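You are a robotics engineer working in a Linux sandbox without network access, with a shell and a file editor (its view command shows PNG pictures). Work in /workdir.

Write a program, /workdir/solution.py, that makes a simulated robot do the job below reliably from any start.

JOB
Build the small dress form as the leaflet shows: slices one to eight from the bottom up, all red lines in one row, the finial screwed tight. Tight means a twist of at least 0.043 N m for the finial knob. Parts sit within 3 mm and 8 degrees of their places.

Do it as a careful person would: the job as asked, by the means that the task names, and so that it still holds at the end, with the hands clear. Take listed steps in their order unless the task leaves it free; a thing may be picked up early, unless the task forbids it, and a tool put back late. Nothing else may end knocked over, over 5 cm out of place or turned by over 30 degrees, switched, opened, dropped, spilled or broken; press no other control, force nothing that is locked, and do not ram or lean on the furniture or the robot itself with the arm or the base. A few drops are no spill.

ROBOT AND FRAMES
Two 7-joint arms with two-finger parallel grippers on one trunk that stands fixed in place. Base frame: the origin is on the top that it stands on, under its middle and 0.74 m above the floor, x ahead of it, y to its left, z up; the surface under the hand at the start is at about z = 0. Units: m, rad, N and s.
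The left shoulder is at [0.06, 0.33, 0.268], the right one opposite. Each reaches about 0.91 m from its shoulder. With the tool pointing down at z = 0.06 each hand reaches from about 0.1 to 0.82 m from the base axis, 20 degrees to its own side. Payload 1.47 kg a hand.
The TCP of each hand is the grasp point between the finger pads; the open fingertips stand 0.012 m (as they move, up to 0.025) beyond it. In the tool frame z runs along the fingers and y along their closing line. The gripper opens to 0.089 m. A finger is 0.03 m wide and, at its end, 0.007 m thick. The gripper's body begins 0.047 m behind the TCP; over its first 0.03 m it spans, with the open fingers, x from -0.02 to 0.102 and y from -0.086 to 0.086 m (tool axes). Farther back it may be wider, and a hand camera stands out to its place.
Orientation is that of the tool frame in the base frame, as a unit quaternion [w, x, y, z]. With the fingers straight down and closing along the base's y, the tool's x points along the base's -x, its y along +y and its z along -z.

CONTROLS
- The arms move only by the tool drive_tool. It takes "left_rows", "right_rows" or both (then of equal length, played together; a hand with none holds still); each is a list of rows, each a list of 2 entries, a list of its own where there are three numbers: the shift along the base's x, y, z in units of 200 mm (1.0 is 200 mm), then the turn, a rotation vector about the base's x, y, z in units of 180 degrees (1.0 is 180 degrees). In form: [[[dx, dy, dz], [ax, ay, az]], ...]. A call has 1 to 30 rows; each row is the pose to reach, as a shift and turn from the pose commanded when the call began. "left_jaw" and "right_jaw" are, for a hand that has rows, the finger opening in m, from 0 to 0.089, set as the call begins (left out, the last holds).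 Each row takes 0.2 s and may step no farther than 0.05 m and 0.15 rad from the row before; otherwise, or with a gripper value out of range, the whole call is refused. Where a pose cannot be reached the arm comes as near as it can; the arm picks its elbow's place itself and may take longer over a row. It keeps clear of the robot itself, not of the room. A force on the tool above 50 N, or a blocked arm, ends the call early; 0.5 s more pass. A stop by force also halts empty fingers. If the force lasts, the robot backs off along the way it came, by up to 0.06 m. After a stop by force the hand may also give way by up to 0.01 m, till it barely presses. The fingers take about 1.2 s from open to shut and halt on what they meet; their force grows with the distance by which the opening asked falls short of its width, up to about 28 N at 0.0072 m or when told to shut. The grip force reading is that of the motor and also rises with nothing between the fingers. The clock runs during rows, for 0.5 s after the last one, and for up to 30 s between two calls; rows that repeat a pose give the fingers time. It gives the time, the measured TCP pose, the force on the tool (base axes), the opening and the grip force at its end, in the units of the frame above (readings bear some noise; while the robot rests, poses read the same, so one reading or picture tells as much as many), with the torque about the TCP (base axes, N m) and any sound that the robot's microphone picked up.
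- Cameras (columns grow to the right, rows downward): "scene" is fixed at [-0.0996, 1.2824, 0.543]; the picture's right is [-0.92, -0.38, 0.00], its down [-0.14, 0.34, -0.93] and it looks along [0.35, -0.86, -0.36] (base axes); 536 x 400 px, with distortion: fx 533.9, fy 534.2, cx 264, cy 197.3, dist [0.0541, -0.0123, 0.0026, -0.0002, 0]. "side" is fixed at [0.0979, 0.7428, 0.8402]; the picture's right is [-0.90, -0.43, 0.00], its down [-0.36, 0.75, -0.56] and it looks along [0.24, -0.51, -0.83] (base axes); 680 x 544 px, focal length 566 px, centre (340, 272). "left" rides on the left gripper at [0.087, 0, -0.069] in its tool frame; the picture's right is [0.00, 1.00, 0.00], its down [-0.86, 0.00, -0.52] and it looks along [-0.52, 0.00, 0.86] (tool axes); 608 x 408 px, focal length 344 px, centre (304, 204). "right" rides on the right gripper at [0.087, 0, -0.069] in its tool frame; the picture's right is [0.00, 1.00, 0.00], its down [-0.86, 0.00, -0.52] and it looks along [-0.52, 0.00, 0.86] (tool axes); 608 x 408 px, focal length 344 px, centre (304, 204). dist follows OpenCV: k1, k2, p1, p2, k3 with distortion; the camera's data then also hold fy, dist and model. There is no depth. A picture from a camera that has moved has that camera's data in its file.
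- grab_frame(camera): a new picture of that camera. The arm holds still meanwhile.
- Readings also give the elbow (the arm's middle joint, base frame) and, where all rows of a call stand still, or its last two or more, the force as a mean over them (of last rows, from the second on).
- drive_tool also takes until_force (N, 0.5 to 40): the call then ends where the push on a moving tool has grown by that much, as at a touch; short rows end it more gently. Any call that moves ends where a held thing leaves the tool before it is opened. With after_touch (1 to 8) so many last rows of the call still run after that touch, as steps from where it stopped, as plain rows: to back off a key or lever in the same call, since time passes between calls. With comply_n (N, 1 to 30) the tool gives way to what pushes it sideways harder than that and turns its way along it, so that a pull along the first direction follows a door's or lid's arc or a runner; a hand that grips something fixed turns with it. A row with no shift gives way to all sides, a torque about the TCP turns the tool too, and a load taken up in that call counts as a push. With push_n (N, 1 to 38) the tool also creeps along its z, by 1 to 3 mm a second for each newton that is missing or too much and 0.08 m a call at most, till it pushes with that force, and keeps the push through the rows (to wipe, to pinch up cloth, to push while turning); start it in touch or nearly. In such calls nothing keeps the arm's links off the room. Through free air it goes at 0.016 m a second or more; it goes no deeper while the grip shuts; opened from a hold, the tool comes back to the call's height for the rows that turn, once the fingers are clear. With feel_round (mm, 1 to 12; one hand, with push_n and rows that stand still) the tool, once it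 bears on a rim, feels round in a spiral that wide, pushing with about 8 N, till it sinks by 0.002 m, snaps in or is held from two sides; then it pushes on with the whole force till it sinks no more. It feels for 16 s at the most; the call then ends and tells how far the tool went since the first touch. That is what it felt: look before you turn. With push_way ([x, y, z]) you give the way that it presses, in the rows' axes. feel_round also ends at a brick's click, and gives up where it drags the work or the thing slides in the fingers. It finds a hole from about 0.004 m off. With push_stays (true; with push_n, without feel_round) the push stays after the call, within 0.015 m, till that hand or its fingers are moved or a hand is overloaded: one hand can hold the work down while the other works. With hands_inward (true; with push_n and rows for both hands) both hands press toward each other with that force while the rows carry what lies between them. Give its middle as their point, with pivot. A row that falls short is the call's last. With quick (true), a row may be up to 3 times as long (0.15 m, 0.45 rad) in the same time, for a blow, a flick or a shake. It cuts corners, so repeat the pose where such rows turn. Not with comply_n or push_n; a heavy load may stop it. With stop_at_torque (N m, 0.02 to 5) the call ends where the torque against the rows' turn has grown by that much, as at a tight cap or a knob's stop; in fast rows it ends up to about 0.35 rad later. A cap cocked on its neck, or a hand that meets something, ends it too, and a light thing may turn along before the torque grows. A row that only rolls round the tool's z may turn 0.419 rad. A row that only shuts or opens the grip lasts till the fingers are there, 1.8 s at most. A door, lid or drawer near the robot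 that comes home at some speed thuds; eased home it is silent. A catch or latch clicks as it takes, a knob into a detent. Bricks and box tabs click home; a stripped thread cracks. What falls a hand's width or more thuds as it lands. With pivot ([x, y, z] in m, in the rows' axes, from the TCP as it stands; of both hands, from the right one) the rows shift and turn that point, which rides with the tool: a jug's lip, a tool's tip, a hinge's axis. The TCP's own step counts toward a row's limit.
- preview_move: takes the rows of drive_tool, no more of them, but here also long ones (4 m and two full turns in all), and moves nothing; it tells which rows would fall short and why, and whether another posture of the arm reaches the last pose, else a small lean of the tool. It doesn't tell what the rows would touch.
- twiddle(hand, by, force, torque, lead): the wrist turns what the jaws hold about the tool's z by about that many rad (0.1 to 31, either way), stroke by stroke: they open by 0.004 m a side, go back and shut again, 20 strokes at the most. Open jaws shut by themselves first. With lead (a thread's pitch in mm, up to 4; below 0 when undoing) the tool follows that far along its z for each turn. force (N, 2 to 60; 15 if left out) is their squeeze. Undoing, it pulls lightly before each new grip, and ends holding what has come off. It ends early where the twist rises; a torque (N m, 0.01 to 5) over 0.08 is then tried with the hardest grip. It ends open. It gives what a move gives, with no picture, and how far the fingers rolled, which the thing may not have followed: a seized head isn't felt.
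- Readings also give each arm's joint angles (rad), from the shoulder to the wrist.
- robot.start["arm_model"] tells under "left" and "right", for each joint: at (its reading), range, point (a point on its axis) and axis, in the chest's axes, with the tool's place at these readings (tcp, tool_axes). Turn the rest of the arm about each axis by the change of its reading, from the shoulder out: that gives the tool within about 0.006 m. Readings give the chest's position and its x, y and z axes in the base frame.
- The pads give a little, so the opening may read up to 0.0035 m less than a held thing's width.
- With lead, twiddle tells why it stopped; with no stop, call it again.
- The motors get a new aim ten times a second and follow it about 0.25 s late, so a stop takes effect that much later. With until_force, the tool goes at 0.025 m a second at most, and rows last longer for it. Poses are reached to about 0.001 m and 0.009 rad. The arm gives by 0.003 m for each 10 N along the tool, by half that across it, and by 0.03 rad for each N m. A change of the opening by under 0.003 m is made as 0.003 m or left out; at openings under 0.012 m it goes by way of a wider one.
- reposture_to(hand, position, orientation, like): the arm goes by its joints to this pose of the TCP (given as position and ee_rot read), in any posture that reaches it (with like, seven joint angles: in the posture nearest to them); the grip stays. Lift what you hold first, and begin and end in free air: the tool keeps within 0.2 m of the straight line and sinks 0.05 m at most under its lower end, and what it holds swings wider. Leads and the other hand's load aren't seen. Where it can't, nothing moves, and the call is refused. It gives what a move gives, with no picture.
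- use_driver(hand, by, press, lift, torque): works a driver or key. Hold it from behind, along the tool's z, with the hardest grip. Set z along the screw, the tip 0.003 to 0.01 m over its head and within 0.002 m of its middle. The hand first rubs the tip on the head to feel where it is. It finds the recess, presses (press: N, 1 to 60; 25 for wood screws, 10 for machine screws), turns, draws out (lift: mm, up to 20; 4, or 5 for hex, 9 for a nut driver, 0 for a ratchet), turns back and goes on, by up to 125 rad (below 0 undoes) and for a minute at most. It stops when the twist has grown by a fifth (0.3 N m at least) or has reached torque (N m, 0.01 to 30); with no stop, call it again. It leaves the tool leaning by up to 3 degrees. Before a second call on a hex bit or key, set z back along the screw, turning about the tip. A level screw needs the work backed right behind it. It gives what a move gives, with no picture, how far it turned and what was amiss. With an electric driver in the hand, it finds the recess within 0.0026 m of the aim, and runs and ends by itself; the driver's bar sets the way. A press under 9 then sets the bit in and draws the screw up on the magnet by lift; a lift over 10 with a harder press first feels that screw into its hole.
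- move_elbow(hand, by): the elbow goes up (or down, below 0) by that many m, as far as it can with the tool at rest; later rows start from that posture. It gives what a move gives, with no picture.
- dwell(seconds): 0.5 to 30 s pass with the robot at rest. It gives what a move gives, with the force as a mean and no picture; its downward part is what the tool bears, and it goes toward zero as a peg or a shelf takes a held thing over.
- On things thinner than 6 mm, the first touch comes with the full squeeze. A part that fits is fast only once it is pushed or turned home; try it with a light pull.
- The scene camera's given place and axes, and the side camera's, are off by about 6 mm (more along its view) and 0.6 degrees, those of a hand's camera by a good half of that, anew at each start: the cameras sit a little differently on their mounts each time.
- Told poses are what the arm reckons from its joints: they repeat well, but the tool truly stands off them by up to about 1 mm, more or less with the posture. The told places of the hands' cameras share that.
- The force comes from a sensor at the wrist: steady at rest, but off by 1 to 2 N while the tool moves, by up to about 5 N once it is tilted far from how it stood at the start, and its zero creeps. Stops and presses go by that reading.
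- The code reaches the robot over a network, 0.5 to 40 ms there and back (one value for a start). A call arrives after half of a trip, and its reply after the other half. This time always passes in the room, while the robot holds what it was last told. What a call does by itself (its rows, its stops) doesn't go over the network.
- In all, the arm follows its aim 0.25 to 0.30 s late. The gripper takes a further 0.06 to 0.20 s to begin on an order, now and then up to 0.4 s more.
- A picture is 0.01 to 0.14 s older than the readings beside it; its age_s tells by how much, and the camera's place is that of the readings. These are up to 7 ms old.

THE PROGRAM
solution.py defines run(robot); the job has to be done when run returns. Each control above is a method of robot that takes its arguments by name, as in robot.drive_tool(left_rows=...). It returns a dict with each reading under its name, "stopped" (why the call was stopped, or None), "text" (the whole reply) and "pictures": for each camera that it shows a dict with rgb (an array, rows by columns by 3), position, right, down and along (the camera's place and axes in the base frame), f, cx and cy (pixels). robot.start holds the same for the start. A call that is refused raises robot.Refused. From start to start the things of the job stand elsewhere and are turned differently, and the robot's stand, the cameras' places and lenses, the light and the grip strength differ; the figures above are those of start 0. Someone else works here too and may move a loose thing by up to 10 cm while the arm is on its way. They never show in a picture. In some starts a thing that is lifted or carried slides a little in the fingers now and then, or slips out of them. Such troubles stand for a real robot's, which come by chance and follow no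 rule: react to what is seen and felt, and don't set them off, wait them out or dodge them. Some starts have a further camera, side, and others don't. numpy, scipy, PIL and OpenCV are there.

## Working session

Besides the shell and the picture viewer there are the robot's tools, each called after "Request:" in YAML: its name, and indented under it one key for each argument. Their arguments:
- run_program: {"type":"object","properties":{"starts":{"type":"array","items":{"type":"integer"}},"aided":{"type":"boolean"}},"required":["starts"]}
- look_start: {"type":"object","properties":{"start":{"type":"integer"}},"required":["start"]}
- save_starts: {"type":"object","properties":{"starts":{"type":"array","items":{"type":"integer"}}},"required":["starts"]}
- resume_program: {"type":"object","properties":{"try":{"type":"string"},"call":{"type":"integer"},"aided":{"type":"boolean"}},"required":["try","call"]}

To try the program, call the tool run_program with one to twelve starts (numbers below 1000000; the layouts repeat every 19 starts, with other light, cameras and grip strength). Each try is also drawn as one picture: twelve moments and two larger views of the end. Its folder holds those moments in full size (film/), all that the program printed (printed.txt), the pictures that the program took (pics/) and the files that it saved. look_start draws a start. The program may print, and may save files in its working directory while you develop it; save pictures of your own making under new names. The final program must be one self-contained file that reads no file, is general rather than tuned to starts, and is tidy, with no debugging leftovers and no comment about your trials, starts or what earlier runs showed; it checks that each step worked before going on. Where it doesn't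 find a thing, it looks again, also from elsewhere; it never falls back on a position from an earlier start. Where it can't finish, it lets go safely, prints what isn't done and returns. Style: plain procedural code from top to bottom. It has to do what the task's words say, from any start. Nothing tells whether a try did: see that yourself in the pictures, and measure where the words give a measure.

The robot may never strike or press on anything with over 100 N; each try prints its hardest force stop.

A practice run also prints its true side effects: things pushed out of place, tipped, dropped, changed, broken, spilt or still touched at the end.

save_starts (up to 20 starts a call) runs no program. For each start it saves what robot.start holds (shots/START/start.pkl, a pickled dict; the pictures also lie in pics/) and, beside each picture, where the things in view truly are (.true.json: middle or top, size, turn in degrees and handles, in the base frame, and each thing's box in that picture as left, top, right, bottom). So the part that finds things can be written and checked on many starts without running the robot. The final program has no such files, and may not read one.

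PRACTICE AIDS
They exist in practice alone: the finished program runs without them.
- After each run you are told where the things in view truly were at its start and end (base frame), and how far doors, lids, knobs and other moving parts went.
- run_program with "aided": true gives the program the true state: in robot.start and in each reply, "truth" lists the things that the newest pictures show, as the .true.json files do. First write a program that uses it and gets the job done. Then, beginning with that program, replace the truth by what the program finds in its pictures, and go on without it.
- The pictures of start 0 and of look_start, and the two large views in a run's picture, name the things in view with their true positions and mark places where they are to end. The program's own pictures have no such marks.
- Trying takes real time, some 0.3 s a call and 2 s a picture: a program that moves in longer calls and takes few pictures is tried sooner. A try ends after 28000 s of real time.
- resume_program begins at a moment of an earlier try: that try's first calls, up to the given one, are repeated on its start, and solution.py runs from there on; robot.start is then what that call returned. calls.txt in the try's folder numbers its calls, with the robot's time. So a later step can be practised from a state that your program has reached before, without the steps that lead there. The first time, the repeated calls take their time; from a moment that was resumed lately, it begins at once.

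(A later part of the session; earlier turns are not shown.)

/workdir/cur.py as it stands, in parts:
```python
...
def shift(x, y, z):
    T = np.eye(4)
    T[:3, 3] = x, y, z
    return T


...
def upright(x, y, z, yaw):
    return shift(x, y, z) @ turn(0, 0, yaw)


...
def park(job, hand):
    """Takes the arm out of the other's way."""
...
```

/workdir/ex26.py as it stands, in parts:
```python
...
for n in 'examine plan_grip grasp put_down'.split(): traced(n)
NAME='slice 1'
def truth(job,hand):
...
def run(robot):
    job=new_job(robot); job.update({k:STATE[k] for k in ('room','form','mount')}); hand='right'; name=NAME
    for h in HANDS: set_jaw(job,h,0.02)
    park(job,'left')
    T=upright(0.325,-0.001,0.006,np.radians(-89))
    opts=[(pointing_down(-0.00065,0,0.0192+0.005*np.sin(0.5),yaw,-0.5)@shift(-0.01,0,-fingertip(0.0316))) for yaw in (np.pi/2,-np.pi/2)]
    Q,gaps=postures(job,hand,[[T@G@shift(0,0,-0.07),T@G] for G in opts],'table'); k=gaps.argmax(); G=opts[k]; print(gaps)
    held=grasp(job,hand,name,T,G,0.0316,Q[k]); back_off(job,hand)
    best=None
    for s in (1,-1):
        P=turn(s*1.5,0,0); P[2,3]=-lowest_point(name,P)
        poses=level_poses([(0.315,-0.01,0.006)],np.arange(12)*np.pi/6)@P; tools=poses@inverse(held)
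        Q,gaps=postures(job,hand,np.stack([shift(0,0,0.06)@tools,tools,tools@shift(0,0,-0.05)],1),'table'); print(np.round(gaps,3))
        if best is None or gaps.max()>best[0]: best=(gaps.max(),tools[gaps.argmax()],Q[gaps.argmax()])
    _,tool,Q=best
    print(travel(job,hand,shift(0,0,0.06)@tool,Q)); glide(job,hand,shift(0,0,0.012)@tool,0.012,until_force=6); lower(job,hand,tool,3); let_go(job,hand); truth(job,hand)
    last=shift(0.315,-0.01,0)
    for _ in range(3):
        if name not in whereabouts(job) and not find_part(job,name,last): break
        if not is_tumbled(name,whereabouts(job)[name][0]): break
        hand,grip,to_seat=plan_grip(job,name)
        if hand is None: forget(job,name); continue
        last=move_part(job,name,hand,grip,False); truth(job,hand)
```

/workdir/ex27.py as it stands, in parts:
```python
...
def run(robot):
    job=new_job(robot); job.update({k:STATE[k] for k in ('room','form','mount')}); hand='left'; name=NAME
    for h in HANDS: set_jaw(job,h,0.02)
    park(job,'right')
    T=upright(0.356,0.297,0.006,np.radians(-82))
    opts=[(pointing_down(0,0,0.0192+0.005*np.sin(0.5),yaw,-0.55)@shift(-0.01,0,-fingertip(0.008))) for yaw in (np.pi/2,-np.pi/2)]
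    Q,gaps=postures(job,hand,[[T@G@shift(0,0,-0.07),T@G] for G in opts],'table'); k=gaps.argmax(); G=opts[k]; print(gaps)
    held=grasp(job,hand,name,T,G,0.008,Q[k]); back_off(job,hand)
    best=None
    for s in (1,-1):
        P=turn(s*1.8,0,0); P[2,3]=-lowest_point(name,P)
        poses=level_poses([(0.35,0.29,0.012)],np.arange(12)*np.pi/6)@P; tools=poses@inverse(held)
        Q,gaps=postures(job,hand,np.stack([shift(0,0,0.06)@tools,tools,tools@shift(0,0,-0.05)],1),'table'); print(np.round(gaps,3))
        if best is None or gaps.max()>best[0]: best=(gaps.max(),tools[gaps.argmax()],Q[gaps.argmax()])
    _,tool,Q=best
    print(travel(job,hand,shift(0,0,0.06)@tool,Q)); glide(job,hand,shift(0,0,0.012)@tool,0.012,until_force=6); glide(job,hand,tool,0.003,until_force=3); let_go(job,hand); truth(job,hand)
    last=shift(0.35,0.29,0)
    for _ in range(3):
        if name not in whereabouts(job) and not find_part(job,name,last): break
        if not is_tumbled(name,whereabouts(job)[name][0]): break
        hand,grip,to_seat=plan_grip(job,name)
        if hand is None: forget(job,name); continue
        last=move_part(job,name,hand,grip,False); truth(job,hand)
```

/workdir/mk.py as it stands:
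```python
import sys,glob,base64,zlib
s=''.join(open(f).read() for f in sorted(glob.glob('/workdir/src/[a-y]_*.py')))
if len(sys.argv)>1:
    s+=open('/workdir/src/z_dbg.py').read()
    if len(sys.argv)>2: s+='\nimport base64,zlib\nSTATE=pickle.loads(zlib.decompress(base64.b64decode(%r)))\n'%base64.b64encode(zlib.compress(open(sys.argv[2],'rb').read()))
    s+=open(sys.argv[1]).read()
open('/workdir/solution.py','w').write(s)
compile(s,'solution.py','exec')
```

Request:
run_program:
  starts: [189]
  aided: true

```text
start 189: the program ran to its end; ended at 41 s after 27 calls; force stops 0; side effects: none; picture: runs/072_start189/film.png
truly, at the start (base frame, m): dress form foot middle [0.363, -0.001, 0.015], turned -178.0 degrees; turned stem middle [0.198, -0.158, 0.018], turned 79.0 degrees; oval plate middle [0.272, 0.173, 0.016], turned -90.0 degrees; thigh slice middle [0.371, -0.163, 0.019], turned -82.0 degrees; hip slice middle [0.445, 0.297, 0.019], turned -97.0 degrees; high hip slice middle [0.465, -0.281, 0.019], turned -77.0 degrees; waist slice middle [0.356, 0.173, 0.019], turned -93.0 degrees; midriff slice middle [0.374, -0.288, 0.019], turned -80.0 degrees; bust slice middle [0.154, 0.229, 0.013], turned 8.0 degrees; chest slice middle [0.45, -0.158, 0.019], turned -84.0 degrees; shoulder slice middle [0.356, 0.297, 0.019], turned -82.0 degrees; neck block middle [0.438, 0.143, 0.018], turned -178.0 degrees; finial knob middle [0.296, -0.34, 0.017], turned 19.0 degrees; stem tray middle [0.373, -0.225, 0.005], turned -86.0 degrees; dress form leaflet middle [0.632, 0.035, 0.133], turned -91.0 degrees; slice tray middle [0.357, 0.235, 0.005], turned -90.0 degrees
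truly, at the end (base frame, m): dress form foot middle [0.363, -0.001, 0.015], turned -178.0 degrees; turned stem middle [0.198, -0.158, 0.018], turned 79.0 degrees; oval plate middle [0.272, 0.173, 0.016], turned -90.0 degrees; thigh slice middle [0.371, -0.163, 0.019], turned -82.0 degrees; hip slice middle [0.445, 0.297, 0.019], turned -97.0 degrees; high hip slice middle [0.465, -0.281, 0.019], turned -77.0 degrees; waist slice middle [0.356, 0.173, 0.019], turned -93.0 degrees; midriff slice middle [0.374, -0.288, 0.019], turned -80.0 degrees; bust slice middle [0.154, 0.229, 0.013], turned 8.0 degrees; chest slice middle [0.45, -0.158, 0.019], turned -84.0 degrees; shoulder slice middle [0.339, 0.308, 0.019], turned 30.0 degrees; neck block middle [0.439, 0.143, 0.018], turned -179.0 degrees; finial knob middle [0.296, -0.34, 0.017], turned 19.0 degrees; slice tray middle [0.357, 0.235, 0.005], turned -90.0 degrees; yellow t-shirt middle [0.341, 0.557, 0.032], its own corners (two of the hem, then the upper outer ends) [[0.337, 0.636, 0.001], [0.345, 0.564, 0.001], [0.243, 0.508, 0.001], [0.418, 0.612, 0.001]], the middle of its top edge [0.318, 0.473, 0.005], 20% lying open; stem tray middle [0.373, -0.225, 0.005], turned -86.0 degrees
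[-1.          0.04724005]
#10 t17 grasp True []
[-0.014 -0.014 -0.062 -0.026 -0.047 -0.083 -0.093 -1.    -1.    -1.    -1.    -0.014]
[-0.248 -0.248 -0.248 -1.    -0.248 -0.248 -0.248 -1.    -1.    -1.    -1.    -0.248]
True
   ! 14 t26 drive_tool stopped in row 5 (left hand): the force on the tool changed by as much as was asked
   ! 15 t27 drive_tool stopped in row 2 (left hand): the force on the tool changed by as much as was asked
   truth [([0.339, 0.308, 0.019], 0)]
#27 t41 examine True [(array([0.338, 0.309, 0.006]), np.float64(0.0))]
```

```bash
cd /workdir && python3 - <<'E'
s=open('ex26.py').read()
s=s.replace("NAME='slice 1'","NAME='slice 4'").replace("'thigh'","'waist'").replace("hand='right'","hand='left'").replace("park(job,'left')","park(job,'right')")
s=s.replace("upright(0.325,-0.001,0.006,np.radians(-89))","upright(0.356,0.173,0.006,np.radians(-93))").replace("-0.5)@","-0.55)@")
s=s.replace("s*1.5,","s*1.6,").replace("(0.315,-0.01,0.006)","(0.35,0.19,0.006)").replace("shift(0.315,-0.01,0)","shift(0.35,0.19,0)")
open('ex27.py','w').write(s)
E
python3 mk.py ex27.py runs/065_start189/st_neckblock.pkl
```

```text
(no output)
```

Request:
run_program:
  starts: [189]
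  aided: true

```text
start 189: the program ran to its end; ended at 489 s after 208 calls; force stops 0; side effects: none; picture: runs/073_start189/film.png
truly, at the start (base frame, m): dress form foot middle [0.363, -0.001, 0.015], turned -178.0 degrees; turned stem middle [0.198, -0.158, 0.018], turned 79.0 degrees; oval plate middle [0.272, 0.173, 0.016], turned -90.0 degrees; thigh slice middle [0.371, -0.163, 0.019], turned -82.0 degrees; hip slice middle [0.445, 0.297, 0.019], turned -97.0 degrees; high hip slice middle [0.465, -0.281, 0.019], turned -77.0 degrees; waist slice middle [0.356, 0.173, 0.019], turned -93.0 degrees; midriff slice middle [0.374, -0.288, 0.019], turned -80.0 degrees; bust slice middle [0.154, 0.229, 0.013], turned 8.0 degrees; chest slice middle [0.45, -0.158, 0.019], turned -84.0 degrees; shoulder slice middle [0.356, 0.297, 0.019], turned -82.0 degrees; neck block middle [0.438, 0.143, 0.018], turned -178.0 degrees; finial knob middle [0.296, -0.34, 0.017], turned 19.0 degrees; stem tray middle [0.373, -0.225, 0.005], turned -86.0 degrees; dress form leaflet middle [0.632, 0.035, 0.133], turned -91.0 degrees; slice tray middle [0.357, 0.235, 0.005], turned -90.0 degrees
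truly, at the end (base frame, m): dress form foot middle [0.363, -0.001, 0.015], turned -178.0 degrees; turned stem middle [0.198, -0.158, 0.018], turned 79.0 degrees; oval plate middle [0.271, 0.173, 0.016], turned -91.0 degrees; thigh slice middle [0.371, -0.163, 0.019], turned -82.0 degrees; hip slice middle [0.445, 0.297, 0.019], turned -97.0 degrees; high hip slice middle [0.465, -0.281, 0.019], turned -77.0 degrees; waist slice middle [0.411, 0.218, 0.019], turned -41.0 degrees; midriff slice middle [0.374, -0.288, 0.019], turned -80.0 degrees; bust slice middle [0.154, 0.229, 0.013], turned 8.0 degrees; chest slice middle [0.45, -0.158, 0.019], turned -84.0 degrees; shoulder slice middle [0.356, 0.297, 0.019], turned -82.0 degrees; neck block middle [0.438, 0.143, 0.018], turned -178.0 degrees; finial knob middle [0.296, -0.34, 0.017], turned 19.0 degrees; slice tray middle [0.357, 0.235, 0.005], turned -90.0 degrees; dress form leaflet middle [0.632, 0.035, 0.133], turned -91.0 degrees; stem tray middle [0.373, -0.225, 0.005], turned -86.0 degrees
[0.01232509 0.04707446]
#10 t18 grasp True []
[-0.027  0.008 -0.011 -0.046  0.006 -0.014 -0.027 -1.    -1.    -1.    -1.     0.012]
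[-0.198 -0.198 -1.    -0.198 -0.198 -0.198 -0.198 -1.    -1.    -1.    -1.    -0.198]
True
   ! 15 t30 drive_tool stopped in row 15 (left hand): the force on the tool changed by as much as was asked
   truth [([0.345, 0.177, 0.027], 91)]
#44 t87 examine False []
#59 t130 examine False []
#98 t225 examine False []
#125 t298 examine False []
   ! refused reposture_to it found no way there; nothing moved
#146 t357 examine False []
#156 t382 examine False []
#171 t419 examine False []
#182 t448 examine True [(array([0.351, 0.189, 0.028]), np.float64(1.58))]
#182 t448 plan_grip left [(array([0.351, 0.189, 0.028]), np.float64(1.58))]
#191 t468 grasp True []
   ! 195 t476 drive_tool stopped in row 9 (left hand): the force on the tool changed by as much as was asked
#197 t479 put_down True []
   truth [([0.411, 0.218, 0.019], 0)]
#207 t489 examine True [(array([0.411, 0.219, 0.006]), np.float64(0.0))]
```

```bash
cd /workdir && python3 mk.py && wc -l solution.py && awk 'length>120' solution.py | head && python3 -c "import ast;ast.parse(open('solution.py').read())" && grep -n "truth\|open(\|imwrite\|pickle\|savez\|\.save(" solution.py | head; diff old/solution_068.py solution.py
```

```text
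2023 solution.py
1068c1068,1072
<     return tilt_of(T) > (1.9 if name in LINED else 0.6)
---
>     return tilt_of(T) > (1.1 if name in LINED else 0.6)
> 
> 
> def is_upturned(name, T):
>     return name in LINED and tilt_of(T) > 2.35
1377c1381,1382
<     for tilt in [*np.arange(0, 0.7, 0.07), *np.arange(1.6, tilt_of(T), 0.1), tilt_of(T)]:
---
>     tipping = np.arange(0, 1.1 if name in LINED else 0.7, 0.07)    # from these tilts it drops onto its underside
>     for tilt in [*tipping, *np.arange(1.6, tilt_of(T), 0.1), tilt_of(T)]:
1381c1386
<         steep = tool[2, 2] < -0.57 and tool[2, 0] > -0.53
---
>         steep = tool[2, 2] < -0.57 and tool[2, 0] > -0.53 and (name not in LINED or abs(tool[2, 1]) < 0.62)
1386a1392,1404
> def edge_grips(name, T):
>     """Grips on the two faces, short of the pegs, for a slice or the plate that stands on its edge."""
>     model, grips = MODELS[name], []
>     pegs = model["vertices"][model["vertices"][:, 2] > model["rise"] + 0.003]
>     for lean, yaw in product((0, 0.25, -0.25, 0.5, -0.5), (np.pi / 2, -np.pi / 2)):
>         outward = upright(0, 0, model["rise"] / 2, np.arctan2(T[2, 1], T[2, 0]) + lean) @ turn(0, np.pi / 2, 0)
>         tips = max(np.max(pegs @ outward[:3, 2]) + 0.002, np.max(model["body"] @ outward[:3, 2]) - 0.018)
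>         G = outward @ pointing_down(0, 0, tips + fingertip(model["rise"]), yaw)
>         if finger_room(name, T, T @ G, model["rise"] + 0.012, fingertip(model["rise"])) > 0.002:
>             grips.append((G, model["rise"], 0.015 * abs(lean)))
>     return grips
> 
> 
1389a1408,1409
>     if lined and not is_upturned(name, T):
>         return edge_grips(name, T)
1785c1805
<     upturned = name in LINED and is_tumbled(name, T)
---
>     upturned = is_upturned(name, T)
```

Request:
run_program:
  starts: [211,212,213,214,215,216,217,218,219,220,221,222]

```text
start 211: the program ran to its end; ended at 840 s after 479 calls; force stops 0; side effects: none; picture: runs/074_start211/film.png
truly, at the start (base frame, m): dress form foot middle [0.378, 0.206, 0.015], turned 119.0 degrees; turned stem middle [0.162, 0.05, 0.018], turned 171.0 degrees; oval plate middle [0.272, 0.373, 0.016], turned -90.0 degrees; thigh slice middle [0.359, 0.047, 0.019], turned -86.0 degrees; hip slice middle [0.445, 0.497, 0.019], turned -97.0 degrees; high hip slice middle [0.384, -0.078, 0.019], turned 143.0 degrees; waist slice middle [0.356, 0.373, 0.019], turned -93.0 degrees; midriff slice middle [0.275, -0.002, 0.019], turned 127.0 degrees; bust slice middle [0.153, 0.46, 0.013], turned 119.0 degrees; chest slice middle [0.438, 0.047, 0.019], turned -88.0 degrees; shoulder slice middle [0.346, 0.508, 0.019], turned 95.0 degrees; neck block middle [0.458, 0.398, 0.018], turned -50.0 degrees; finial knob middle [0.311, -0.129, 0.017], turned 114.0 degrees; stem tray middle [0.357, -0.015, 0.005], turned -90.0 degrees; dress form leaflet middle [0.622, 0.242, 0.133], turned -90.0 degrees; slice tray middle [0.357, 0.435, 0.005], turned -90.0 degrees
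truly, at the end (base frame, m): dress form foot middle [0.378, 0.206, 0.015], turned 119.0 degrees; turned stem middle [0.378, 0.206, 0.036], turned 119.0 degrees; oval plate middle [0.377, 0.206, 0.056], turned 120.0 degrees; thigh slice middle [0.376, 0.205, 0.071], turned 120.0 degrees; hip slice middle [0.375, 0.205, 0.089], turned 119.0 degrees; high hip slice middle [0.376, 0.206, 0.107], turned 119.0 degrees; waist slice middle [0.378, 0.206, 0.124], turned 120.0 degrees; midriff slice middle [0.38, 0.207, 0.142], turned 120.0 degrees; bust slice middle [0.381, 0.208, 0.16], turned 121.0 degrees; chest slice middle [0.382, 0.208, 0.178], turned 121.0 degrees; shoulder slice middle [0.378, 0.206, 0.196], turned 119.0 degrees; neck block middle [0.378, 0.206, 0.213], turned -150.0 degrees; finial knob middle [0.378, 0.206, 0.228], turned 85.0 degrees; yellow t-shirt middle [0.341, 0.757, 0.032], its own corners (two of the hem, then the upper outer ends) [[0.337, 0.836, 0.001], [0.345, 0.764, 0.001], [0.243, 0.708, 0.001], [0.418, 0.812, 0.001]], the middle of its top edge [0.318, 0.673, 0.005], 20% lying open; slice tray middle [0.357, 0.435, 0.005], turned -90.0 degrees; stem tray middle [0.357, -0.015, 0.005], turned -90.0 degrees
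The left hand has lost hold of: slice 2
The left hand has lost hold of: slice 8
The dress form is built and its finial is tight.

start 212: the program ran to its end; ended at 881 s after 509 calls; force stops 0; side effects: none; picture: runs/074_start212/film.png
truly, at the start (base frame, m): dress form foot middle [0.245, 0.164, 0.015], turned 15.0 degrees; turned stem middle [0.095, 0.008, 0.018], turned -89.0 degrees; oval plate middle [0.222, 0.323, 0.016], turned -90.0 degrees; thigh slice middle [0.25, -0.014, 0.019], turned 83.0 degrees; hip slice middle [0.395, 0.447, 0.019], turned -97.0 degrees; high hip slice middle [0.397, -0.145, 0.019], turned -87.0 degrees; waist slice middle [0.306, 0.323, 0.019], turned -93.0 degrees; midriff slice middle [0.32, -0.111, 0.019], turned 83.0 degrees; bust slice middle [0.101, 0.454, 0.013], turned 160.0 degrees; chest slice middle [0.404, -0.021, 0.019], turned -94.0 degrees; shoulder slice middle [0.306, 0.447, 0.019], turned -82.0 degrees; neck block middle [0.417, 0.311, 0.018], turned -157.0 degrees; finial knob middle [0.257, -0.106, 0.017], turned 176.0 degrees; dress form leaflet middle [0.578, 0.165, 0.133], turned -90.0 degrees; slice tray middle [0.307, 0.385, 0.005], turned -90.0 degrees; stem tray middle [0.316, -0.074, 0.005], turned -96.0 degrees
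truly, at the end (base frame, m): dress form foot middle [0.245, 0.164, 0.015], turned 15.0 degrees; turned stem middle [0.245, 0.164, 0.036], turned -165.0 degrees; oval plate middle [0.245, 0.165, 0.056], turned 16.0 degrees; thigh slice middle [0.244, 0.166, 0.071], turned 16.0 degrees; hip slice middle [0.245, 0.166, 0.089], turned 16.0 degrees; high hip slice middle [0.245, 0.166, 0.107], turned 17.0 degrees; waist slice middle [0.246, 0.164, 0.124], turned 17.0 degrees; midriff slice middle [0.247, 0.162, 0.142], turned 17.0 degrees; bust slice middle [0.247, 0.16, 0.16], turned 17.0 degrees; chest slice middle [0.247, 0.16, 0.178], turned 17.0 degrees; shoulder slice middle [0.245, 0.164, 0.196], turned 15.0 degrees; neck block middle [0.245, 0.165, 0.213], turned 107.0 degrees; finial knob middle [0.245, 0.165, 0.228], turned -108.0 degrees; yellow t-shirt middle [0.291, 0.707, 0.032], its own corners (two of the hem, then the upper outer ends) [[0.287, 0.786, 0.001], [0.295, 0.714, 0.001], [0.193, 0.658, 0.001], [0.368, 0.762, 0.001]], the middle of its top edge [0.268, 0.623, 0.005], 20% lying open; stem tray middle [0.316, -0.074, 0.005], turned -96.0 degrees; slice tray middle [0.307, 0.385, 0.005], turned -90.0 degrees
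The right hand has lost hold of: slice 7
The dress form is built and its finial is tight.

start 213: the program ran to its end; ended at 680 s after 399 calls; force stops 0; side effects: none; picture: runs/074_start213/film.png
truly, at the start (base frame, m): dress form foot middle [0.278, 0.213, 0.015], turned -135.0 degrees; turned stem middle [0.157, 0.067, 0.018], turned 121.0 degrees; oval plate middle [0.272, 0.373, 0.016], turned -90.0 degrees; thigh slice middle [0.359, 0.047, 0.019], turned -86.0 degrees; hip slice middle [0.445, 0.497, 0.019], turned -97.0 degrees; high hip slice middle [0.444, -0.077, 0.019], turned -81.0 degrees; waist slice middle [0.361, 0.345, 0.019], turned -105.0 degrees; midriff slice middle [0.32, -0.057, 0.019], turned 121.0 degrees; bust slice middle [0.161, 0.482, 0.013], turned -59.0 degrees; chest slice middle [0.438, 0.047, 0.019], turned -88.0 degrees; shoulder slice middle [0.356, 0.497, 0.019], turned -82.0 degrees; neck block middle [0.425, 0.366, 0.018], turned 154.0 degrees; finial knob middle [0.218, -0.162, 0.011], turned 57.0 degrees; dress form leaflet middle [0.619, 0.255, 0.133], turned -94.0 degrees; stem tray middle [0.357, -0.015, 0.005], turned -90.0 degrees; slice tray middle [0.357, 0.435, 0.005], turned -90.0 degrees
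truly, at the end (base frame, m): dress form foot middle [0.278, 0.213, 0.015], turned -135.0 degrees; turned stem middle [0.278, 0.213, 0.036], turned 134.0 degrees; oval plate middle [0.279, 0.212, 0.056], turned -136.0 degrees; thigh slice middle [0.28, 0.211, 0.071], turned -136.0 degrees; hip slice middle [0.28, 0.212, 0.089], turned -136.0 degrees; high hip slice middle [0.279, 0.212, 0.107], turned -135.0 degrees; waist slice middle [0.278, 0.213, 0.124], turned -135.0 degrees; midriff slice middle [0.276, 0.214, 0.142], turned -135.0 degrees; bust slice middle [0.275, 0.216, 0.16], turned -135.0 degrees; chest slice middle [0.275, 0.215, 0.178], turned -135.0 degrees; shoulder slice middle [0.277, 0.213, 0.196], turned -136.0 degrees; neck block middle [0.278, 0.212, 0.213], turned 134.0 degrees; finial knob middle [0.278, 0.212, 0.228], turned 73.0 degrees; yellow t-shirt middle [0.341, 0.757, 0.032], its own corners (two of the hem, then the upper outer ends) [[0.337, 0.836, 0.001], [0.345, 0.764, 0.001], [0.243, 0.708, 0.001], [0.418, 0.812, 0.001]], the middle of its top edge [0.318, 0.673, 0.005], 20% lying open; slice tray middle [0.357, 0.435, 0.005], turned -90.0 degrees; stem tray middle [0.357, -0.015, 0.005], turned -90.0 degrees
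The dress form is built and its finial is tight.

start 214: the program ran to its end; ended at 752 s after 443 calls; force stops 0; side effects: none; picture: runs/074_start214/film.png
truly, at the start (base frame, m): dress form foot middle [0.292, 0.007, 0.015], turned -67.0 degrees; turned stem middle [0.259, -0.157, 0.024], turned -28.0 degrees; oval plate middle [0.272, 0.173, 0.016], turned -90.0 degrees; thigh slice middle [0.368, -0.158, 0.019], turned -85.0 degrees; hip slice middle [0.456, 0.191, 0.019], turned 97.0 degrees; high hip slice middle [0.457, -0.28, 0.019], turned -80.0 degrees; waist slice middle [0.356, 0.173, 0.019], turned -93.0 degrees; midriff slice middle [0.361, -0.263, 0.019], turned 84.0 degrees; bust slice middle [0.285, 0.311, 0.019], turned -49.0 degrees; chest slice middle [0.447, -0.156, 0.019], turned -87.0 degrees; shoulder slice middle [0.168, 0.271, 0.013], turned -80.0 degrees; neck block middle [0.37, 0.306, 0.018], turned -95.0 degrees; finial knob middle [0.271, -0.232, 0.017], turned 135.0 degrees; dress form leaflet middle [0.62, 0.007, 0.133], turned -89.0 degrees; stem tray middle [0.368, -0.22, 0.005], turned -89.0 degrees; slice tray middle [0.357, 0.235, 0.005], turned -90.0 degrees
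truly, at the end (base frame, m): dress form foot middle [0.293, 0.007, 0.015], turned -67.0 degrees; turned stem middle [0.293, 0.008, 0.036], turned 23.0 degrees; oval plate middle [0.294, 0.009, 0.056], turned -66.0 degrees; thigh slice middle [0.295, 0.009, 0.071], turned -66.0 degrees; hip slice middle [0.295, 0.009, 0.089], turned -66.0 degrees; high hip slice middle [0.294, 0.009, 0.107], turned -66.0 degrees; waist slice middle [0.292, 0.008, 0.124], turned -66.0 degrees; midriff slice middle [0.29, 0.007, 0.142], turned -66.0 degrees; bust slice middle [0.288, 0.007, 0.16], turned -65.0 degrees; chest slice middle [0.288, 0.007, 0.178], turned -65.0 degrees; shoulder slice middle [0.291, 0.008, 0.196], turned -67.0 degrees; neck block middle [0.292, 0.009, 0.213], turned -156.0 degrees; finial knob middle [0.292, 0.009, 0.228], turned -164.0 degrees; yellow t-shirt middle [0.341, 0.557, 0.032], its own corners (two of the hem, then the upper outer ends) [[0.337, 0.636, 0.001], [0.345, 0.564, 0.001], [0.243, 0.508, 0.001], [0.418, 0.612, 0.001]], the middle of its top edge [0.318, 0.473, 0.005], 20% lying open; slice tray middle [0.357, 0.235, 0.005], turned -90.0 degrees; stem tray middle [0.368, -0.22, 0.005], turned -89.0 degrees
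The left hand has lost hold of: plate
The dress form is built and its finial is tight.

start 215: the program ran to its end; ended at 975 s after 444 calls; force stops 0; side effects: none; picture: runs/074_start215/film.png
truly, at the start (base frame, m): dress form foot middle [0.227, 0.156, 0.015], turned 47.0 degrees; turned stem middle [0.221, -0.003, 0.024], turned -90.0 degrees; oval plate middle [0.222, 0.323, 0.016], turned -90.0 degrees; thigh slice middle [0.309, -0.003, 0.019], turned -86.0 degrees; hip slice middle [0.395, 0.447, 0.019], turned -97.0 degrees; high hip slice middle [0.392, -0.142, 0.019], turned 31.0 degrees; waist slice middle [0.305, 0.311, 0.019], turned 124.0 degrees; midriff slice middle [0.287, -0.147, 0.019], turned 63.0 degrees; bust slice middle [0.095, 0.442, 0.013], turned 151.0 degrees; chest slice middle [0.392, -0.021, 0.019], turned -76.0 degrees; shoulder slice middle [0.306, 0.447, 0.019], turned -82.0 degrees; neck block middle [0.415, 0.353, 0.018], turned 163.0 degrees; finial knob middle [0.416, -0.219, 0.011], turned 180.0 degrees; dress form leaflet middle [0.571, 0.134, 0.133], turned -87.0 degrees; stem tray middle [0.307, -0.065, 0.005], turned -90.0 degrees; slice tray middle [0.307, 0.385, 0.005], turned -90.0 degrees
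truly, at the end (base frame, m): dress form foot middle [0.227, 0.156, 0.015], turned 47.0 degrees; turned stem middle [0.227, 0.156, 0.036], turned -44.0 degrees; oval plate middle [0.226, 0.157, 0.056], turned 46.0 degrees; thigh slice middle [0.225, 0.157, 0.071], turned 46.0 degrees; hip slice middle [0.225, 0.157, 0.089], turned 46.0 degrees; high hip slice middle [0.226, 0.157, 0.107], turned 46.0 degrees; waist slice middle [0.227, 0.155, 0.124], turned 46.0 degrees; midriff slice middle [0.229, 0.154, 0.142], turned 46.0 degrees; bust slice middle [0.23, 0.152, 0.16], turned 46.0 degrees; chest slice middle [0.23, 0.152, 0.178], turned 46.0 degrees; shoulder slice middle [0.227, 0.155, 0.196], turned 46.0 degrees; neck block middle [0.227, 0.156, 0.213], turned 48.0 degrees; finial knob middle [0.227, 0.156, 0.228], turned -163.0 degrees; yellow t-shirt middle [0.291, 0.707, 0.032], its own corners (two of the hem, then the upper outer ends) [[0.287, 0.786, 0.001], [0.295, 0.714, 0.001], [0.193, 0.658, 0.001], [0.368, 0.762, 0.001]], the middle of its top edge [0.268, 0.623, 0.005], 20% lying open; slice tray middle [0.307, 0.385, 0.005], turned -90.0 degrees; stem tray middle [0.307, -0.065, 0.005], turned -90.0 degrees
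The dress form is built and its finial is tight.

start 216: the program ran to its end; ended at 885 s after 535 calls; force stops 0; side effects: none; picture: runs/074_start216/film.png
truly, at the start (base frame, m): dress form foot middle [0.214, 0.01, 0.015], turned 139.0 degrees; turned stem middle [0.083, -0.145, 0.018], turned 108.0 degrees; oval plate middle [0.172, 0.173, 0.016], turned -90.0 degrees; thigh slice middle [0.262, -0.159, 0.019], turned -82.0 degrees; hip slice middle [0.345, 0.297, 0.019], turned -97.0 degrees; high hip slice middle [0.172, -0.288, 0.019], turned 80.0 degrees; waist slice middle [0.256, 0.173, 0.019], turned -93.0 degrees; midriff slice middle [0.338, -0.372, 0.013], turned 153.0 degrees; bust slice middle [0.059, 0.212, 0.013], turned -79.0 degrees; chest slice middle [0.334, -0.13, 0.019], turned 93.0 degrees; shoulder slice middle [0.215, 0.295, 0.019], turned -99.0 degrees; neck block middle [0.322, 0.149, 0.018], turned 180.0 degrees; finial knob middle [0.181, -0.213, 0.017], turned -71.0 degrees; dress form leaflet middle [0.52, 0.003, 0.133], turned -90.0 degrees; slice tray middle [0.257, 0.235, 0.005], turned -90.0 degrees; stem tray middle [0.265, -0.221, 0.005], turned -86.0 degrees
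truly, at the end (base frame, m): dress form foot middle [0.214, 0.01, 0.015], turned 139.0 degrees; turned stem middle [0.214, 0.01, 0.036], turned 139.0 degrees; oval plate middle [0.214, 0.009, 0.056], turned 140.0 degrees; thigh slice middle [0.213, 0.008, 0.071], turned 140.0 degrees; hip slice middle [0.213, 0.008, 0.089], turned 140.0 degrees; high hip slice middle [0.213, 0.009, 0.107], turned 140.0 degrees; waist slice middle [0.214, 0.01, 0.124], turned 140.0 degrees; midriff slice middle [0.216, 0.012, 0.142], turned 141.0 degrees; bust slice middle [0.217, 0.014, 0.16], turned 141.0 degrees; chest slice middle [0.217, 0.013, 0.178], turned 140.0 degrees; shoulder slice middle [0.214, 0.011, 0.196], turned 139.0 degrees; neck block middle [0.214, 0.01, 0.213], turned 50.0 degrees; finial knob middle [0.214, 0.01, 0.228], turned -83.0 degrees; yellow t-shirt middle [0.241, 0.557, 0.032], its own corners (two of the hem, then the upper outer ends) [[0.237, 0.636, 0.001], [0.245, 0.564, 0.001], [0.143, 0.508, 0.001], [0.318, 0.612, 0.001]], the middle of its top edge [0.218, 0.473, 0.005], 20% lying open; slice tray middle [0.257, 0.235, 0.005], turned -90.0 degrees; stem tray middle [0.265, -0.221, 0.005], turned -86.0 degrees
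The dress form is built and its finial is tight.

start 217: the program ran to its end; ended at 698 s after 405 calls; force stops 0; side effects: none; picture: runs/074_start217/film.png
truly, at the start (base frame, m): dress form foot middle [0.364, -0.036, 0.015], turned -110.0 degrees; turned stem middle [0.16, -0.137, 0.018], turned -117.0 degrees; oval plate middle [0.271, 0.122, 0.016], turned -88.0 degrees; thigh slice middle [0.359, -0.203, 0.019], turned -86.0 degrees; hip slice middle [0.439, 0.253, 0.019], turned -95.0 degrees; high hip slice middle [0.444, -0.327, 0.019], turned -81.0 degrees; waist slice middle [0.356, 0.126, 0.019], turned -91.0 degrees; midriff slice middle [0.354, -0.327, 0.019], turned -84.0 degrees; bust slice middle [0.26, 0.247, 0.019], turned -97.0 degrees; chest slice middle [0.457, -0.183, 0.019], turned 95.0 degrees; shoulder slice middle [0.35, 0.249, 0.019], turned -80.0 degrees; neck block middle [0.466, 0.156, 0.018], turned 28.0 degrees; finial knob middle [0.462, -0.41, 0.011], turned 10.0 degrees; dress form leaflet middle [0.63, -0.045, 0.133], turned -89.0 degrees; stem tray middle [0.357, -0.265, 0.005], turned -90.0 degrees; slice tray middle [0.354, 0.188, 0.005], turned -88.0 degrees
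truly, at the end (base frame, m): dress form foot middle [0.364, -0.036, 0.015], turned -110.0 degrees; turned stem middle [0.364, -0.036, 0.036], turned 160.0 degrees; oval plate middle [0.365, -0.036, 0.056], turned -110.0 degrees; thigh slice middle [0.366, -0.037, 0.071], turned -110.0 degrees; hip slice middle [0.366, -0.037, 0.089], turned -110.0 degrees; high hip slice middle [0.365, -0.037, 0.107], turned -110.0 degrees; waist slice middle [0.364, -0.036, 0.124], turned -110.0 degrees; midriff slice middle [0.361, -0.036, 0.142], turned -110.0 degrees; bust slice middle [0.36, -0.035, 0.16], turned -109.0 degrees; chest slice middle [0.36, -0.035, 0.178], turned -109.0 degrees; shoulder slice middle [0.363, -0.036, 0.196], turned -110.0 degrees; neck block middle [0.364, -0.036, 0.213], turned -19.0 degrees; finial knob middle [0.364, -0.036, 0.228], turned 113.0 degrees; yellow t-shirt middle [0.341, 0.507, 0.032], its own corners (two of the hem, then the upper outer ends) [[0.337, 0.586, 0.001], [0.345, 0.514, 0.001], [0.243, 0.458, 0.001], [0.418, 0.562, 0.001]], the middle of its top edge [0.318, 0.423, 0.005], 20% lying open; stem tray middle [0.357, -0.265, 0.005], turned -90.0 degrees; slice tray middle [0.354, 0.188, 0.005], turned -88.0 degrees
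The dress form is built and its finial is tight.

start 218: the program ran to its end; ended at 887 s after 530 calls; force stops 0; side effects: none; picture: runs/074_start218/film.png
truly, at the start (base frame, m): dress form foot middle [0.276, 0.216, 0.015], turned -70.0 degrees; turned stem middle [0.023, 0.085, 0.018], turned 32.0 degrees; oval plate middle [0.172, 0.373, 0.016], turned -90.0 degrees; thigh slice middle [0.272, 0.037, 0.019], turned -87.0 degrees; hip slice middle [0.346, 0.455, 0.019], turned 87.0 degrees; high hip slice middle [0.355, -0.089, 0.019], turned -82.0 degrees; waist slice middle [0.256, 0.373, 0.019], turned -93.0 degrees; midriff slice middle [0.248, -0.053, 0.019], turned 4.0 degrees; bust slice middle [0.053, 0.489, 0.013], turned -168.0 degrees; chest slice middle [0.352, 0.035, 0.019], turned -89.0 degrees; shoulder slice middle [0.217, 0.497, 0.019], turned 119.0 degrees; neck block middle [0.314, 0.373, 0.018], turned -3.0 degrees; finial knob middle [0.283, -0.137, 0.017], turned 131.0 degrees; dress form leaflet middle [0.521, 0.21, 0.133], turned -90.0 degrees; yellow t-shirt middle [0.241, 0.757, 0.032], its own corners (two of the hem, then the upper outer ends) [[0.237, 0.836, 0.001], [0.245, 0.764, 0.001], [0.143, 0.708, 0.001], [0.318, 0.812, 0.001]], the middle of its top edge [0.218, 0.673, 0.005], 20% lying open; stem tray middle [0.269, -0.026, 0.005], turned -91.0 degrees
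truly, at the end (base frame, m): dress form foot middle [0.276, 0.216, 0.015], turned -70.0 degrees; turned stem middle [0.276, 0.216, 0.036], turned 20.0 degrees; oval plate middle [0.277, 0.217, 0.056], turned -70.0 degrees; thigh slice middle [0.278, 0.217, 0.071], turned -70.0 degrees; hip slice middle [0.278, 0.217, 0.089], turned -70.0 degrees; high hip slice middle [0.278, 0.216, 0.107], turned -70.0 degrees; waist slice middle [0.276, 0.216, 0.124], turned -70.0 degrees; midriff slice middle [0.274, 0.215, 0.142], turned -70.0 degrees; bust slice middle [0.272, 0.214, 0.16], turned -69.0 degrees; chest slice middle [0.272, 0.214, 0.178], turned -70.0 degrees; shoulder slice middle [0.275, 0.216, 0.196], turned -71.0 degrees; neck block middle [0.276, 0.216, 0.213], turned -160.0 degrees; finial knob middle [0.276, 0.216, 0.228], turned -146.0 degrees; yellow t-shirt middle [0.241, 0.757, 0.032], its own corners (two of the hem, then the upper outer ends) [[0.237, 0.836, 0.001], [0.245, 0.764, 0.001], [0.143, 0.708, 0.001], [0.318, 0.812, 0.001]], the middle of its top edge [0.218, 0.673, 0.005], 20% lying open; slice tray middle [0.257, 0.435, 0.005], turned -90.0 degrees; stem tray middle [0.269, -0.026, 0.005], turned -91.0 degrees
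The dress form is built and its finial is tight.

start 219: the program ran to its end; ended at 798 s after 470 calls; force stops 0; side effects: none; picture: runs/074_start219/film.png
truly, at the start (base frame, m): dress form foot middle [0.388, 0.009, 0.015], turned -155.0 degrees; turned stem middle [0.142, -0.106, 0.018], turned -132.0 degrees; oval plate middle [0.272, 0.173, 0.016], turned -90.0 degrees; thigh slice middle [0.359, -0.153, 0.019], turned -86.0 degrees; hip slice middle [0.445, 0.297, 0.019], turned -97.0 degrees; high hip slice middle [0.444, -0.277, 0.019], turned -81.0 degrees; waist slice middle [0.356, 0.173, 0.019], turned -93.0 degrees; midriff slice middle [0.267, -0.267, 0.019], turned -15.0 degrees; bust slice middle [0.12, 0.216, 0.013], turned -103.0 degrees; chest slice middle [0.438, -0.153, 0.019], turned -88.0 degrees; shoulder slice middle [0.307, 0.279, 0.019], turned -148.0 degrees; neck block middle [0.41, 0.165, 0.018], turned 20.0 degrees; finial knob middle [0.233, -0.367, 0.011], turned 163.0 degrees; slice tray middle [0.357, 0.235, 0.005], turned -90.0 degrees; dress form leaflet middle [0.618, 0.026, 0.133], turned -86.0 degrees; stem tray middle [0.357, -0.215, 0.005], turned -90.0 degrees
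truly, at the end (base frame, m): dress form foot middle [0.388, 0.009, 0.015], turned -155.0 degrees; turned stem middle [0.388, 0.009, 0.036], turned -155.0 degrees; oval plate middle [0.389, 0.008, 0.056], turned -155.0 degrees; thigh slice middle [0.39, 0.007, 0.071], turned -155.0 degrees; hip slice middle [0.39, 0.007, 0.089], turned -155.0 degrees; high hip slice middle [0.39, 0.007, 0.107], turned -154.0 degrees; waist slice middle [0.389, 0.009, 0.124], turned -154.0 degrees; midriff slice middle [0.387, 0.011, 0.142], turned -154.0 degrees; bust slice middle [0.386, 0.013, 0.16], turned -154.0 degrees; chest slice middle [0.386, 0.013, 0.178], turned -154.0 degrees; shoulder slice middle [0.388, 0.01, 0.196], turned -155.0 degrees; neck block middle [0.388, 0.009, 0.213], turned -64.0 degrees; finial knob middle [0.388, 0.009, 0.228], turned -170.0 degrees; yellow t-shirt middle [0.341, 0.557, 0.032], its own corners (two of the hem, then the upper outer ends) [[0.337, 0.636, 0.001], [0.345, 0.564, 0.001], [0.243, 0.508, 0.001], [0.418, 0.612, 0.001]], the middle of its top edge [0.318, 0.473, 0.005], 20% lying open; slice tray middle [0.357, 0.235, 0.005], turned -90.0 degrees; stem tray middle [0.357, -0.215, 0.005], turned -90.0 degrees
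The dress form is built and its finial is tight.

start 220: the program ran to its end; ended at 730 s after 443 calls; force stops 0; side effects: none; picture: runs/074_start220/film.png
truly, at the start (base frame, m): dress form foot middle [0.33, 0.102, 0.015], turned -100.0 degrees; turned stem middle [0.255, -0.055, 0.024], turned -90.0 degrees; oval plate middle [0.272, 0.273, 0.016], turned -90.0 degrees; thigh slice middle [0.34, -0.081, 0.019], turned -104.0 degrees; hip slice middle [0.445, 0.397, 0.019], turned -97.0 degrees; high hip slice middle [0.429, -0.179, 0.019], turned -81.0 degrees; waist slice middle [0.356, 0.273, 0.019], turned -93.0 degrees; midriff slice middle [0.338, -0.179, 0.019], turned -84.0 degrees; bust slice middle [0.183, 0.39, 0.013], turned -20.0 degrees; chest slice middle [0.423, -0.055, 0.019], turned -88.0 degrees; shoulder slice middle [0.356, 0.397, 0.019], turned -82.0 degrees; neck block middle [0.43, 0.279, 0.018], turned 66.0 degrees; finial knob middle [0.23, -0.165, 0.017], turned -117.0 degrees; stem tray middle [0.341, -0.117, 0.005], turned -90.0 degrees; dress form leaflet middle [0.618, 0.129, 0.133], turned -92.0 degrees; slice tray middle [0.357, 0.335, 0.005], turned -90.0 degrees
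truly, at the end (base frame, m): dress form foot middle [0.33, 0.102, 0.015], turned -100.0 degrees; turned stem middle [0.33, 0.102, 0.036], turned -100.0 degrees; oval plate middle [0.331, 0.102, 0.056], turned -99.0 degrees; thigh slice middle [0.333, 0.102, 0.071], turned -99.0 degrees; hip slice middle [0.333, 0.102, 0.089], turned -99.0 degrees; high hip slice middle [0.332, 0.102, 0.107], turned -99.0 degrees; waist slice middle [0.331, 0.102, 0.124], turned -99.0 degrees; midriff slice middle [0.328, 0.102, 0.142], turned -99.0 degrees; bust slice middle [0.326, 0.103, 0.16], turned -98.0 degrees; chest slice middle [0.326, 0.103, 0.178], turned -99.0 degrees; shoulder slice middle [0.33, 0.103, 0.196], turned -100.0 degrees; neck block middle [0.331, 0.103, 0.213], turned -9.0 degrees; finial knob middle [0.331, 0.103, 0.228], turned -66.0 degrees; yellow t-shirt middle [0.341, 0.657, 0.032], its own corners (two of the hem, then the upper outer ends) [[0.337, 0.736, 0.001], [0.345, 0.664, 0.001], [0.243, 0.608, 0.001], [0.418, 0.712, 0.001]], the middle of its top edge [0.318, 0.573, 0.005], 20% lying open; slice tray middle [0.357, 0.335, 0.005], turned -90.0 degrees; stem tray middle [0.341, -0.117, 0.005], turned -90.0 degrees
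The dress form is built and its finial is tight.

start 221: the program ran to its end; ended at 773 s after 442 calls; force stops 0; side effects: none; picture: runs/074_start221/film.png
truly, at the start (base frame, m): dress form foot middle [0.351, 0.104, 0.015], turned -163.0 degrees; turned stem middle [0.138, -0.04, 0.018], turned -145.0 degrees; oval plate middle [0.272, 0.273, 0.016], turned -90.0 degrees; thigh slice middle [0.282, -0.101, 0.019], turned -74.0 degrees; hip slice middle [0.445, 0.397, 0.019], turned -97.0 degrees; high hip slice middle [0.444, -0.177, 0.019], turned -81.0 degrees; waist slice middle [0.361, 0.249, 0.019], turned -25.0 degrees; midriff slice middle [0.354, -0.209, 0.019], turned -152.0 degrees; bust slice middle [0.266, 0.398, 0.019], turned -99.0 degrees; chest slice middle [0.438, -0.053, 0.019], turned -88.0 degrees; shoulder slice middle [0.356, 0.397, 0.019], turned -82.0 degrees; neck block middle [0.442, 0.307, 0.018], turned -44.0 degrees; finial knob middle [0.436, -0.264, 0.011], turned 54.0 degrees; stem tray middle [0.357, -0.115, 0.005], turned -90.0 degrees; slice tray middle [0.357, 0.335, 0.005], turned -90.0 degrees; dress form leaflet middle [0.616, 0.085, 0.133], turned -87.0 degrees
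truly, at the end (base frame, m): dress form foot middle [0.351, 0.104, 0.015], turned -163.0 degrees; turned stem middle [0.351, 0.104, 0.036], turned -161.0 degrees; oval plate middle [0.351, 0.104, 0.056], turned -160.0 degrees; thigh slice middle [0.352, 0.103, 0.071], turned -160.0 degrees; hip slice middle [0.351, 0.103, 0.089], turned -160.0 degrees; high hip slice middle [0.351, 0.104, 0.107], turned -160.0 degrees; waist slice middle [0.35, 0.106, 0.124], turned -160.0 degrees; midriff slice middle [0.349, 0.109, 0.142], turned -160.0 degrees; bust slice middle [0.349, 0.11, 0.16], turned -159.0 degrees; chest slice middle [0.349, 0.11, 0.178], turned -161.0 degrees; shoulder slice middle [0.35, 0.107, 0.196], turned -163.0 degrees; neck block middle [0.351, 0.106, 0.213], turned -71.0 degrees; finial knob middle [0.351, 0.106, 0.228], turned 73.0 degrees; yellow t-shirt middle [0.341, 0.657, 0.032], its own corners (two of the hem, then the upper outer ends) [[0.337, 0.736, 0.001], [0.345, 0.664, 0.001], [0.243, 0.608, 0.001], [0.418, 0.712, 0.001]], the middle of its top edge [0.318, 0.573, 0.005], 20% lying open; slice tray middle [0.357, 0.335, 0.005], turned -90.0 degrees; stem tray middle [0.357, -0.115, 0.005], turned -90.0 degrees
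The dress form is built and its finial is tight.

start 222: the program ran to its end; ended at 1654 s after 1014 calls; force stops 0; side effects: none; picture: runs/074_start222/film.png
truly, at the start (base frame, m): dress form foot middle [0.351, 0.014, 0.015], turned -15.0 degrees; turned stem middle [0.145, -0.104, 0.018], turned 161.0 degrees; oval plate middle [0.266, 0.173, 0.016], turned -88.0 degrees; thigh slice middle [0.376, -0.184, 0.019], turned -91.0 degrees; hip slice middle [0.436, 0.301, 0.019], turned -95.0 degrees; high hip slice middle [0.449, -0.283, 0.019], turned 161.0 degrees; waist slice middle [0.37, 0.166, 0.019], turned 170.0 degrees; midriff slice middle [0.343, -0.279, 0.019], turned 115.0 degrees; bust slice middle [0.184, 0.286, 0.013], turned 74.0 degrees; chest slice middle [0.455, -0.192, 0.019], turned -93.0 degrees; shoulder slice middle [0.347, 0.299, 0.019], turned -80.0 degrees; neck block middle [0.437, 0.178, 0.018], turned -89.0 degrees; finial knob middle [0.278, -0.232, 0.017], turned 123.0 degrees; stem tray middle [0.368, -0.246, 0.005], turned -95.0 degrees; slice tray middle [0.35, 0.237, 0.005], turned -89.0 degrees; dress form leaflet middle [0.626, 0.009, 0.133], turned -90.0 degrees
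truly, at the end (base frame, m): dress form foot middle [0.351, 0.014, 0.015], turned -15.0 degrees; turned stem middle [0.351, 0.014, 0.036], turned 165.0 degrees; oval plate middle [0.352, 0.015, 0.056], turned -15.0 degrees; thigh slice middle [0.352, 0.016, 0.071], turned -15.0 degrees; hip slice middle [0.352, 0.016, 0.089], turned -15.0 degrees; high hip slice middle [0.353, 0.015, 0.107], turned -15.0 degrees; waist slice middle [0.352, 0.013, 0.124], turned -15.0 degrees; midriff slice middle [0.352, 0.01, 0.142], turned -15.0 degrees; bust slice middle [0.351, 0.008, 0.16], turned -15.0 degrees; chest slice middle [0.351, 0.009, 0.178], turned -16.0 degrees; shoulder slice middle [0.352, 0.013, 0.196], turned -16.0 degrees; neck block middle [0.512, -0.215, 0.013], turned -109.0 degrees; finial knob middle [0.278, -0.232, 0.017], turned 123.0 degrees; yellow t-shirt middle [0.341, 0.557, 0.032], its own corners (two of the hem, then the upper outer ends) [[0.337, 0.636, 0.001], [0.345, 0.564, 0.001], [0.243, 0.508, 0.001], [0.418, 0.612, 0.001]], the middle of its top edge [0.318, 0.473, 0.005], 20% lying open; stem tray middle [0.369, -0.246, 0.005], turned -95.0 degrees; slice tray middle [0.35, 0.237, 0.005], turned -89.0 degrees
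The right hand has lost hold of: stem
The right hand has lost hold of: stem
The left hand has lost hold of: neck block
The right hand has lost hold of: neck block
Not done: these parts are not on the form: neck block, finial
```

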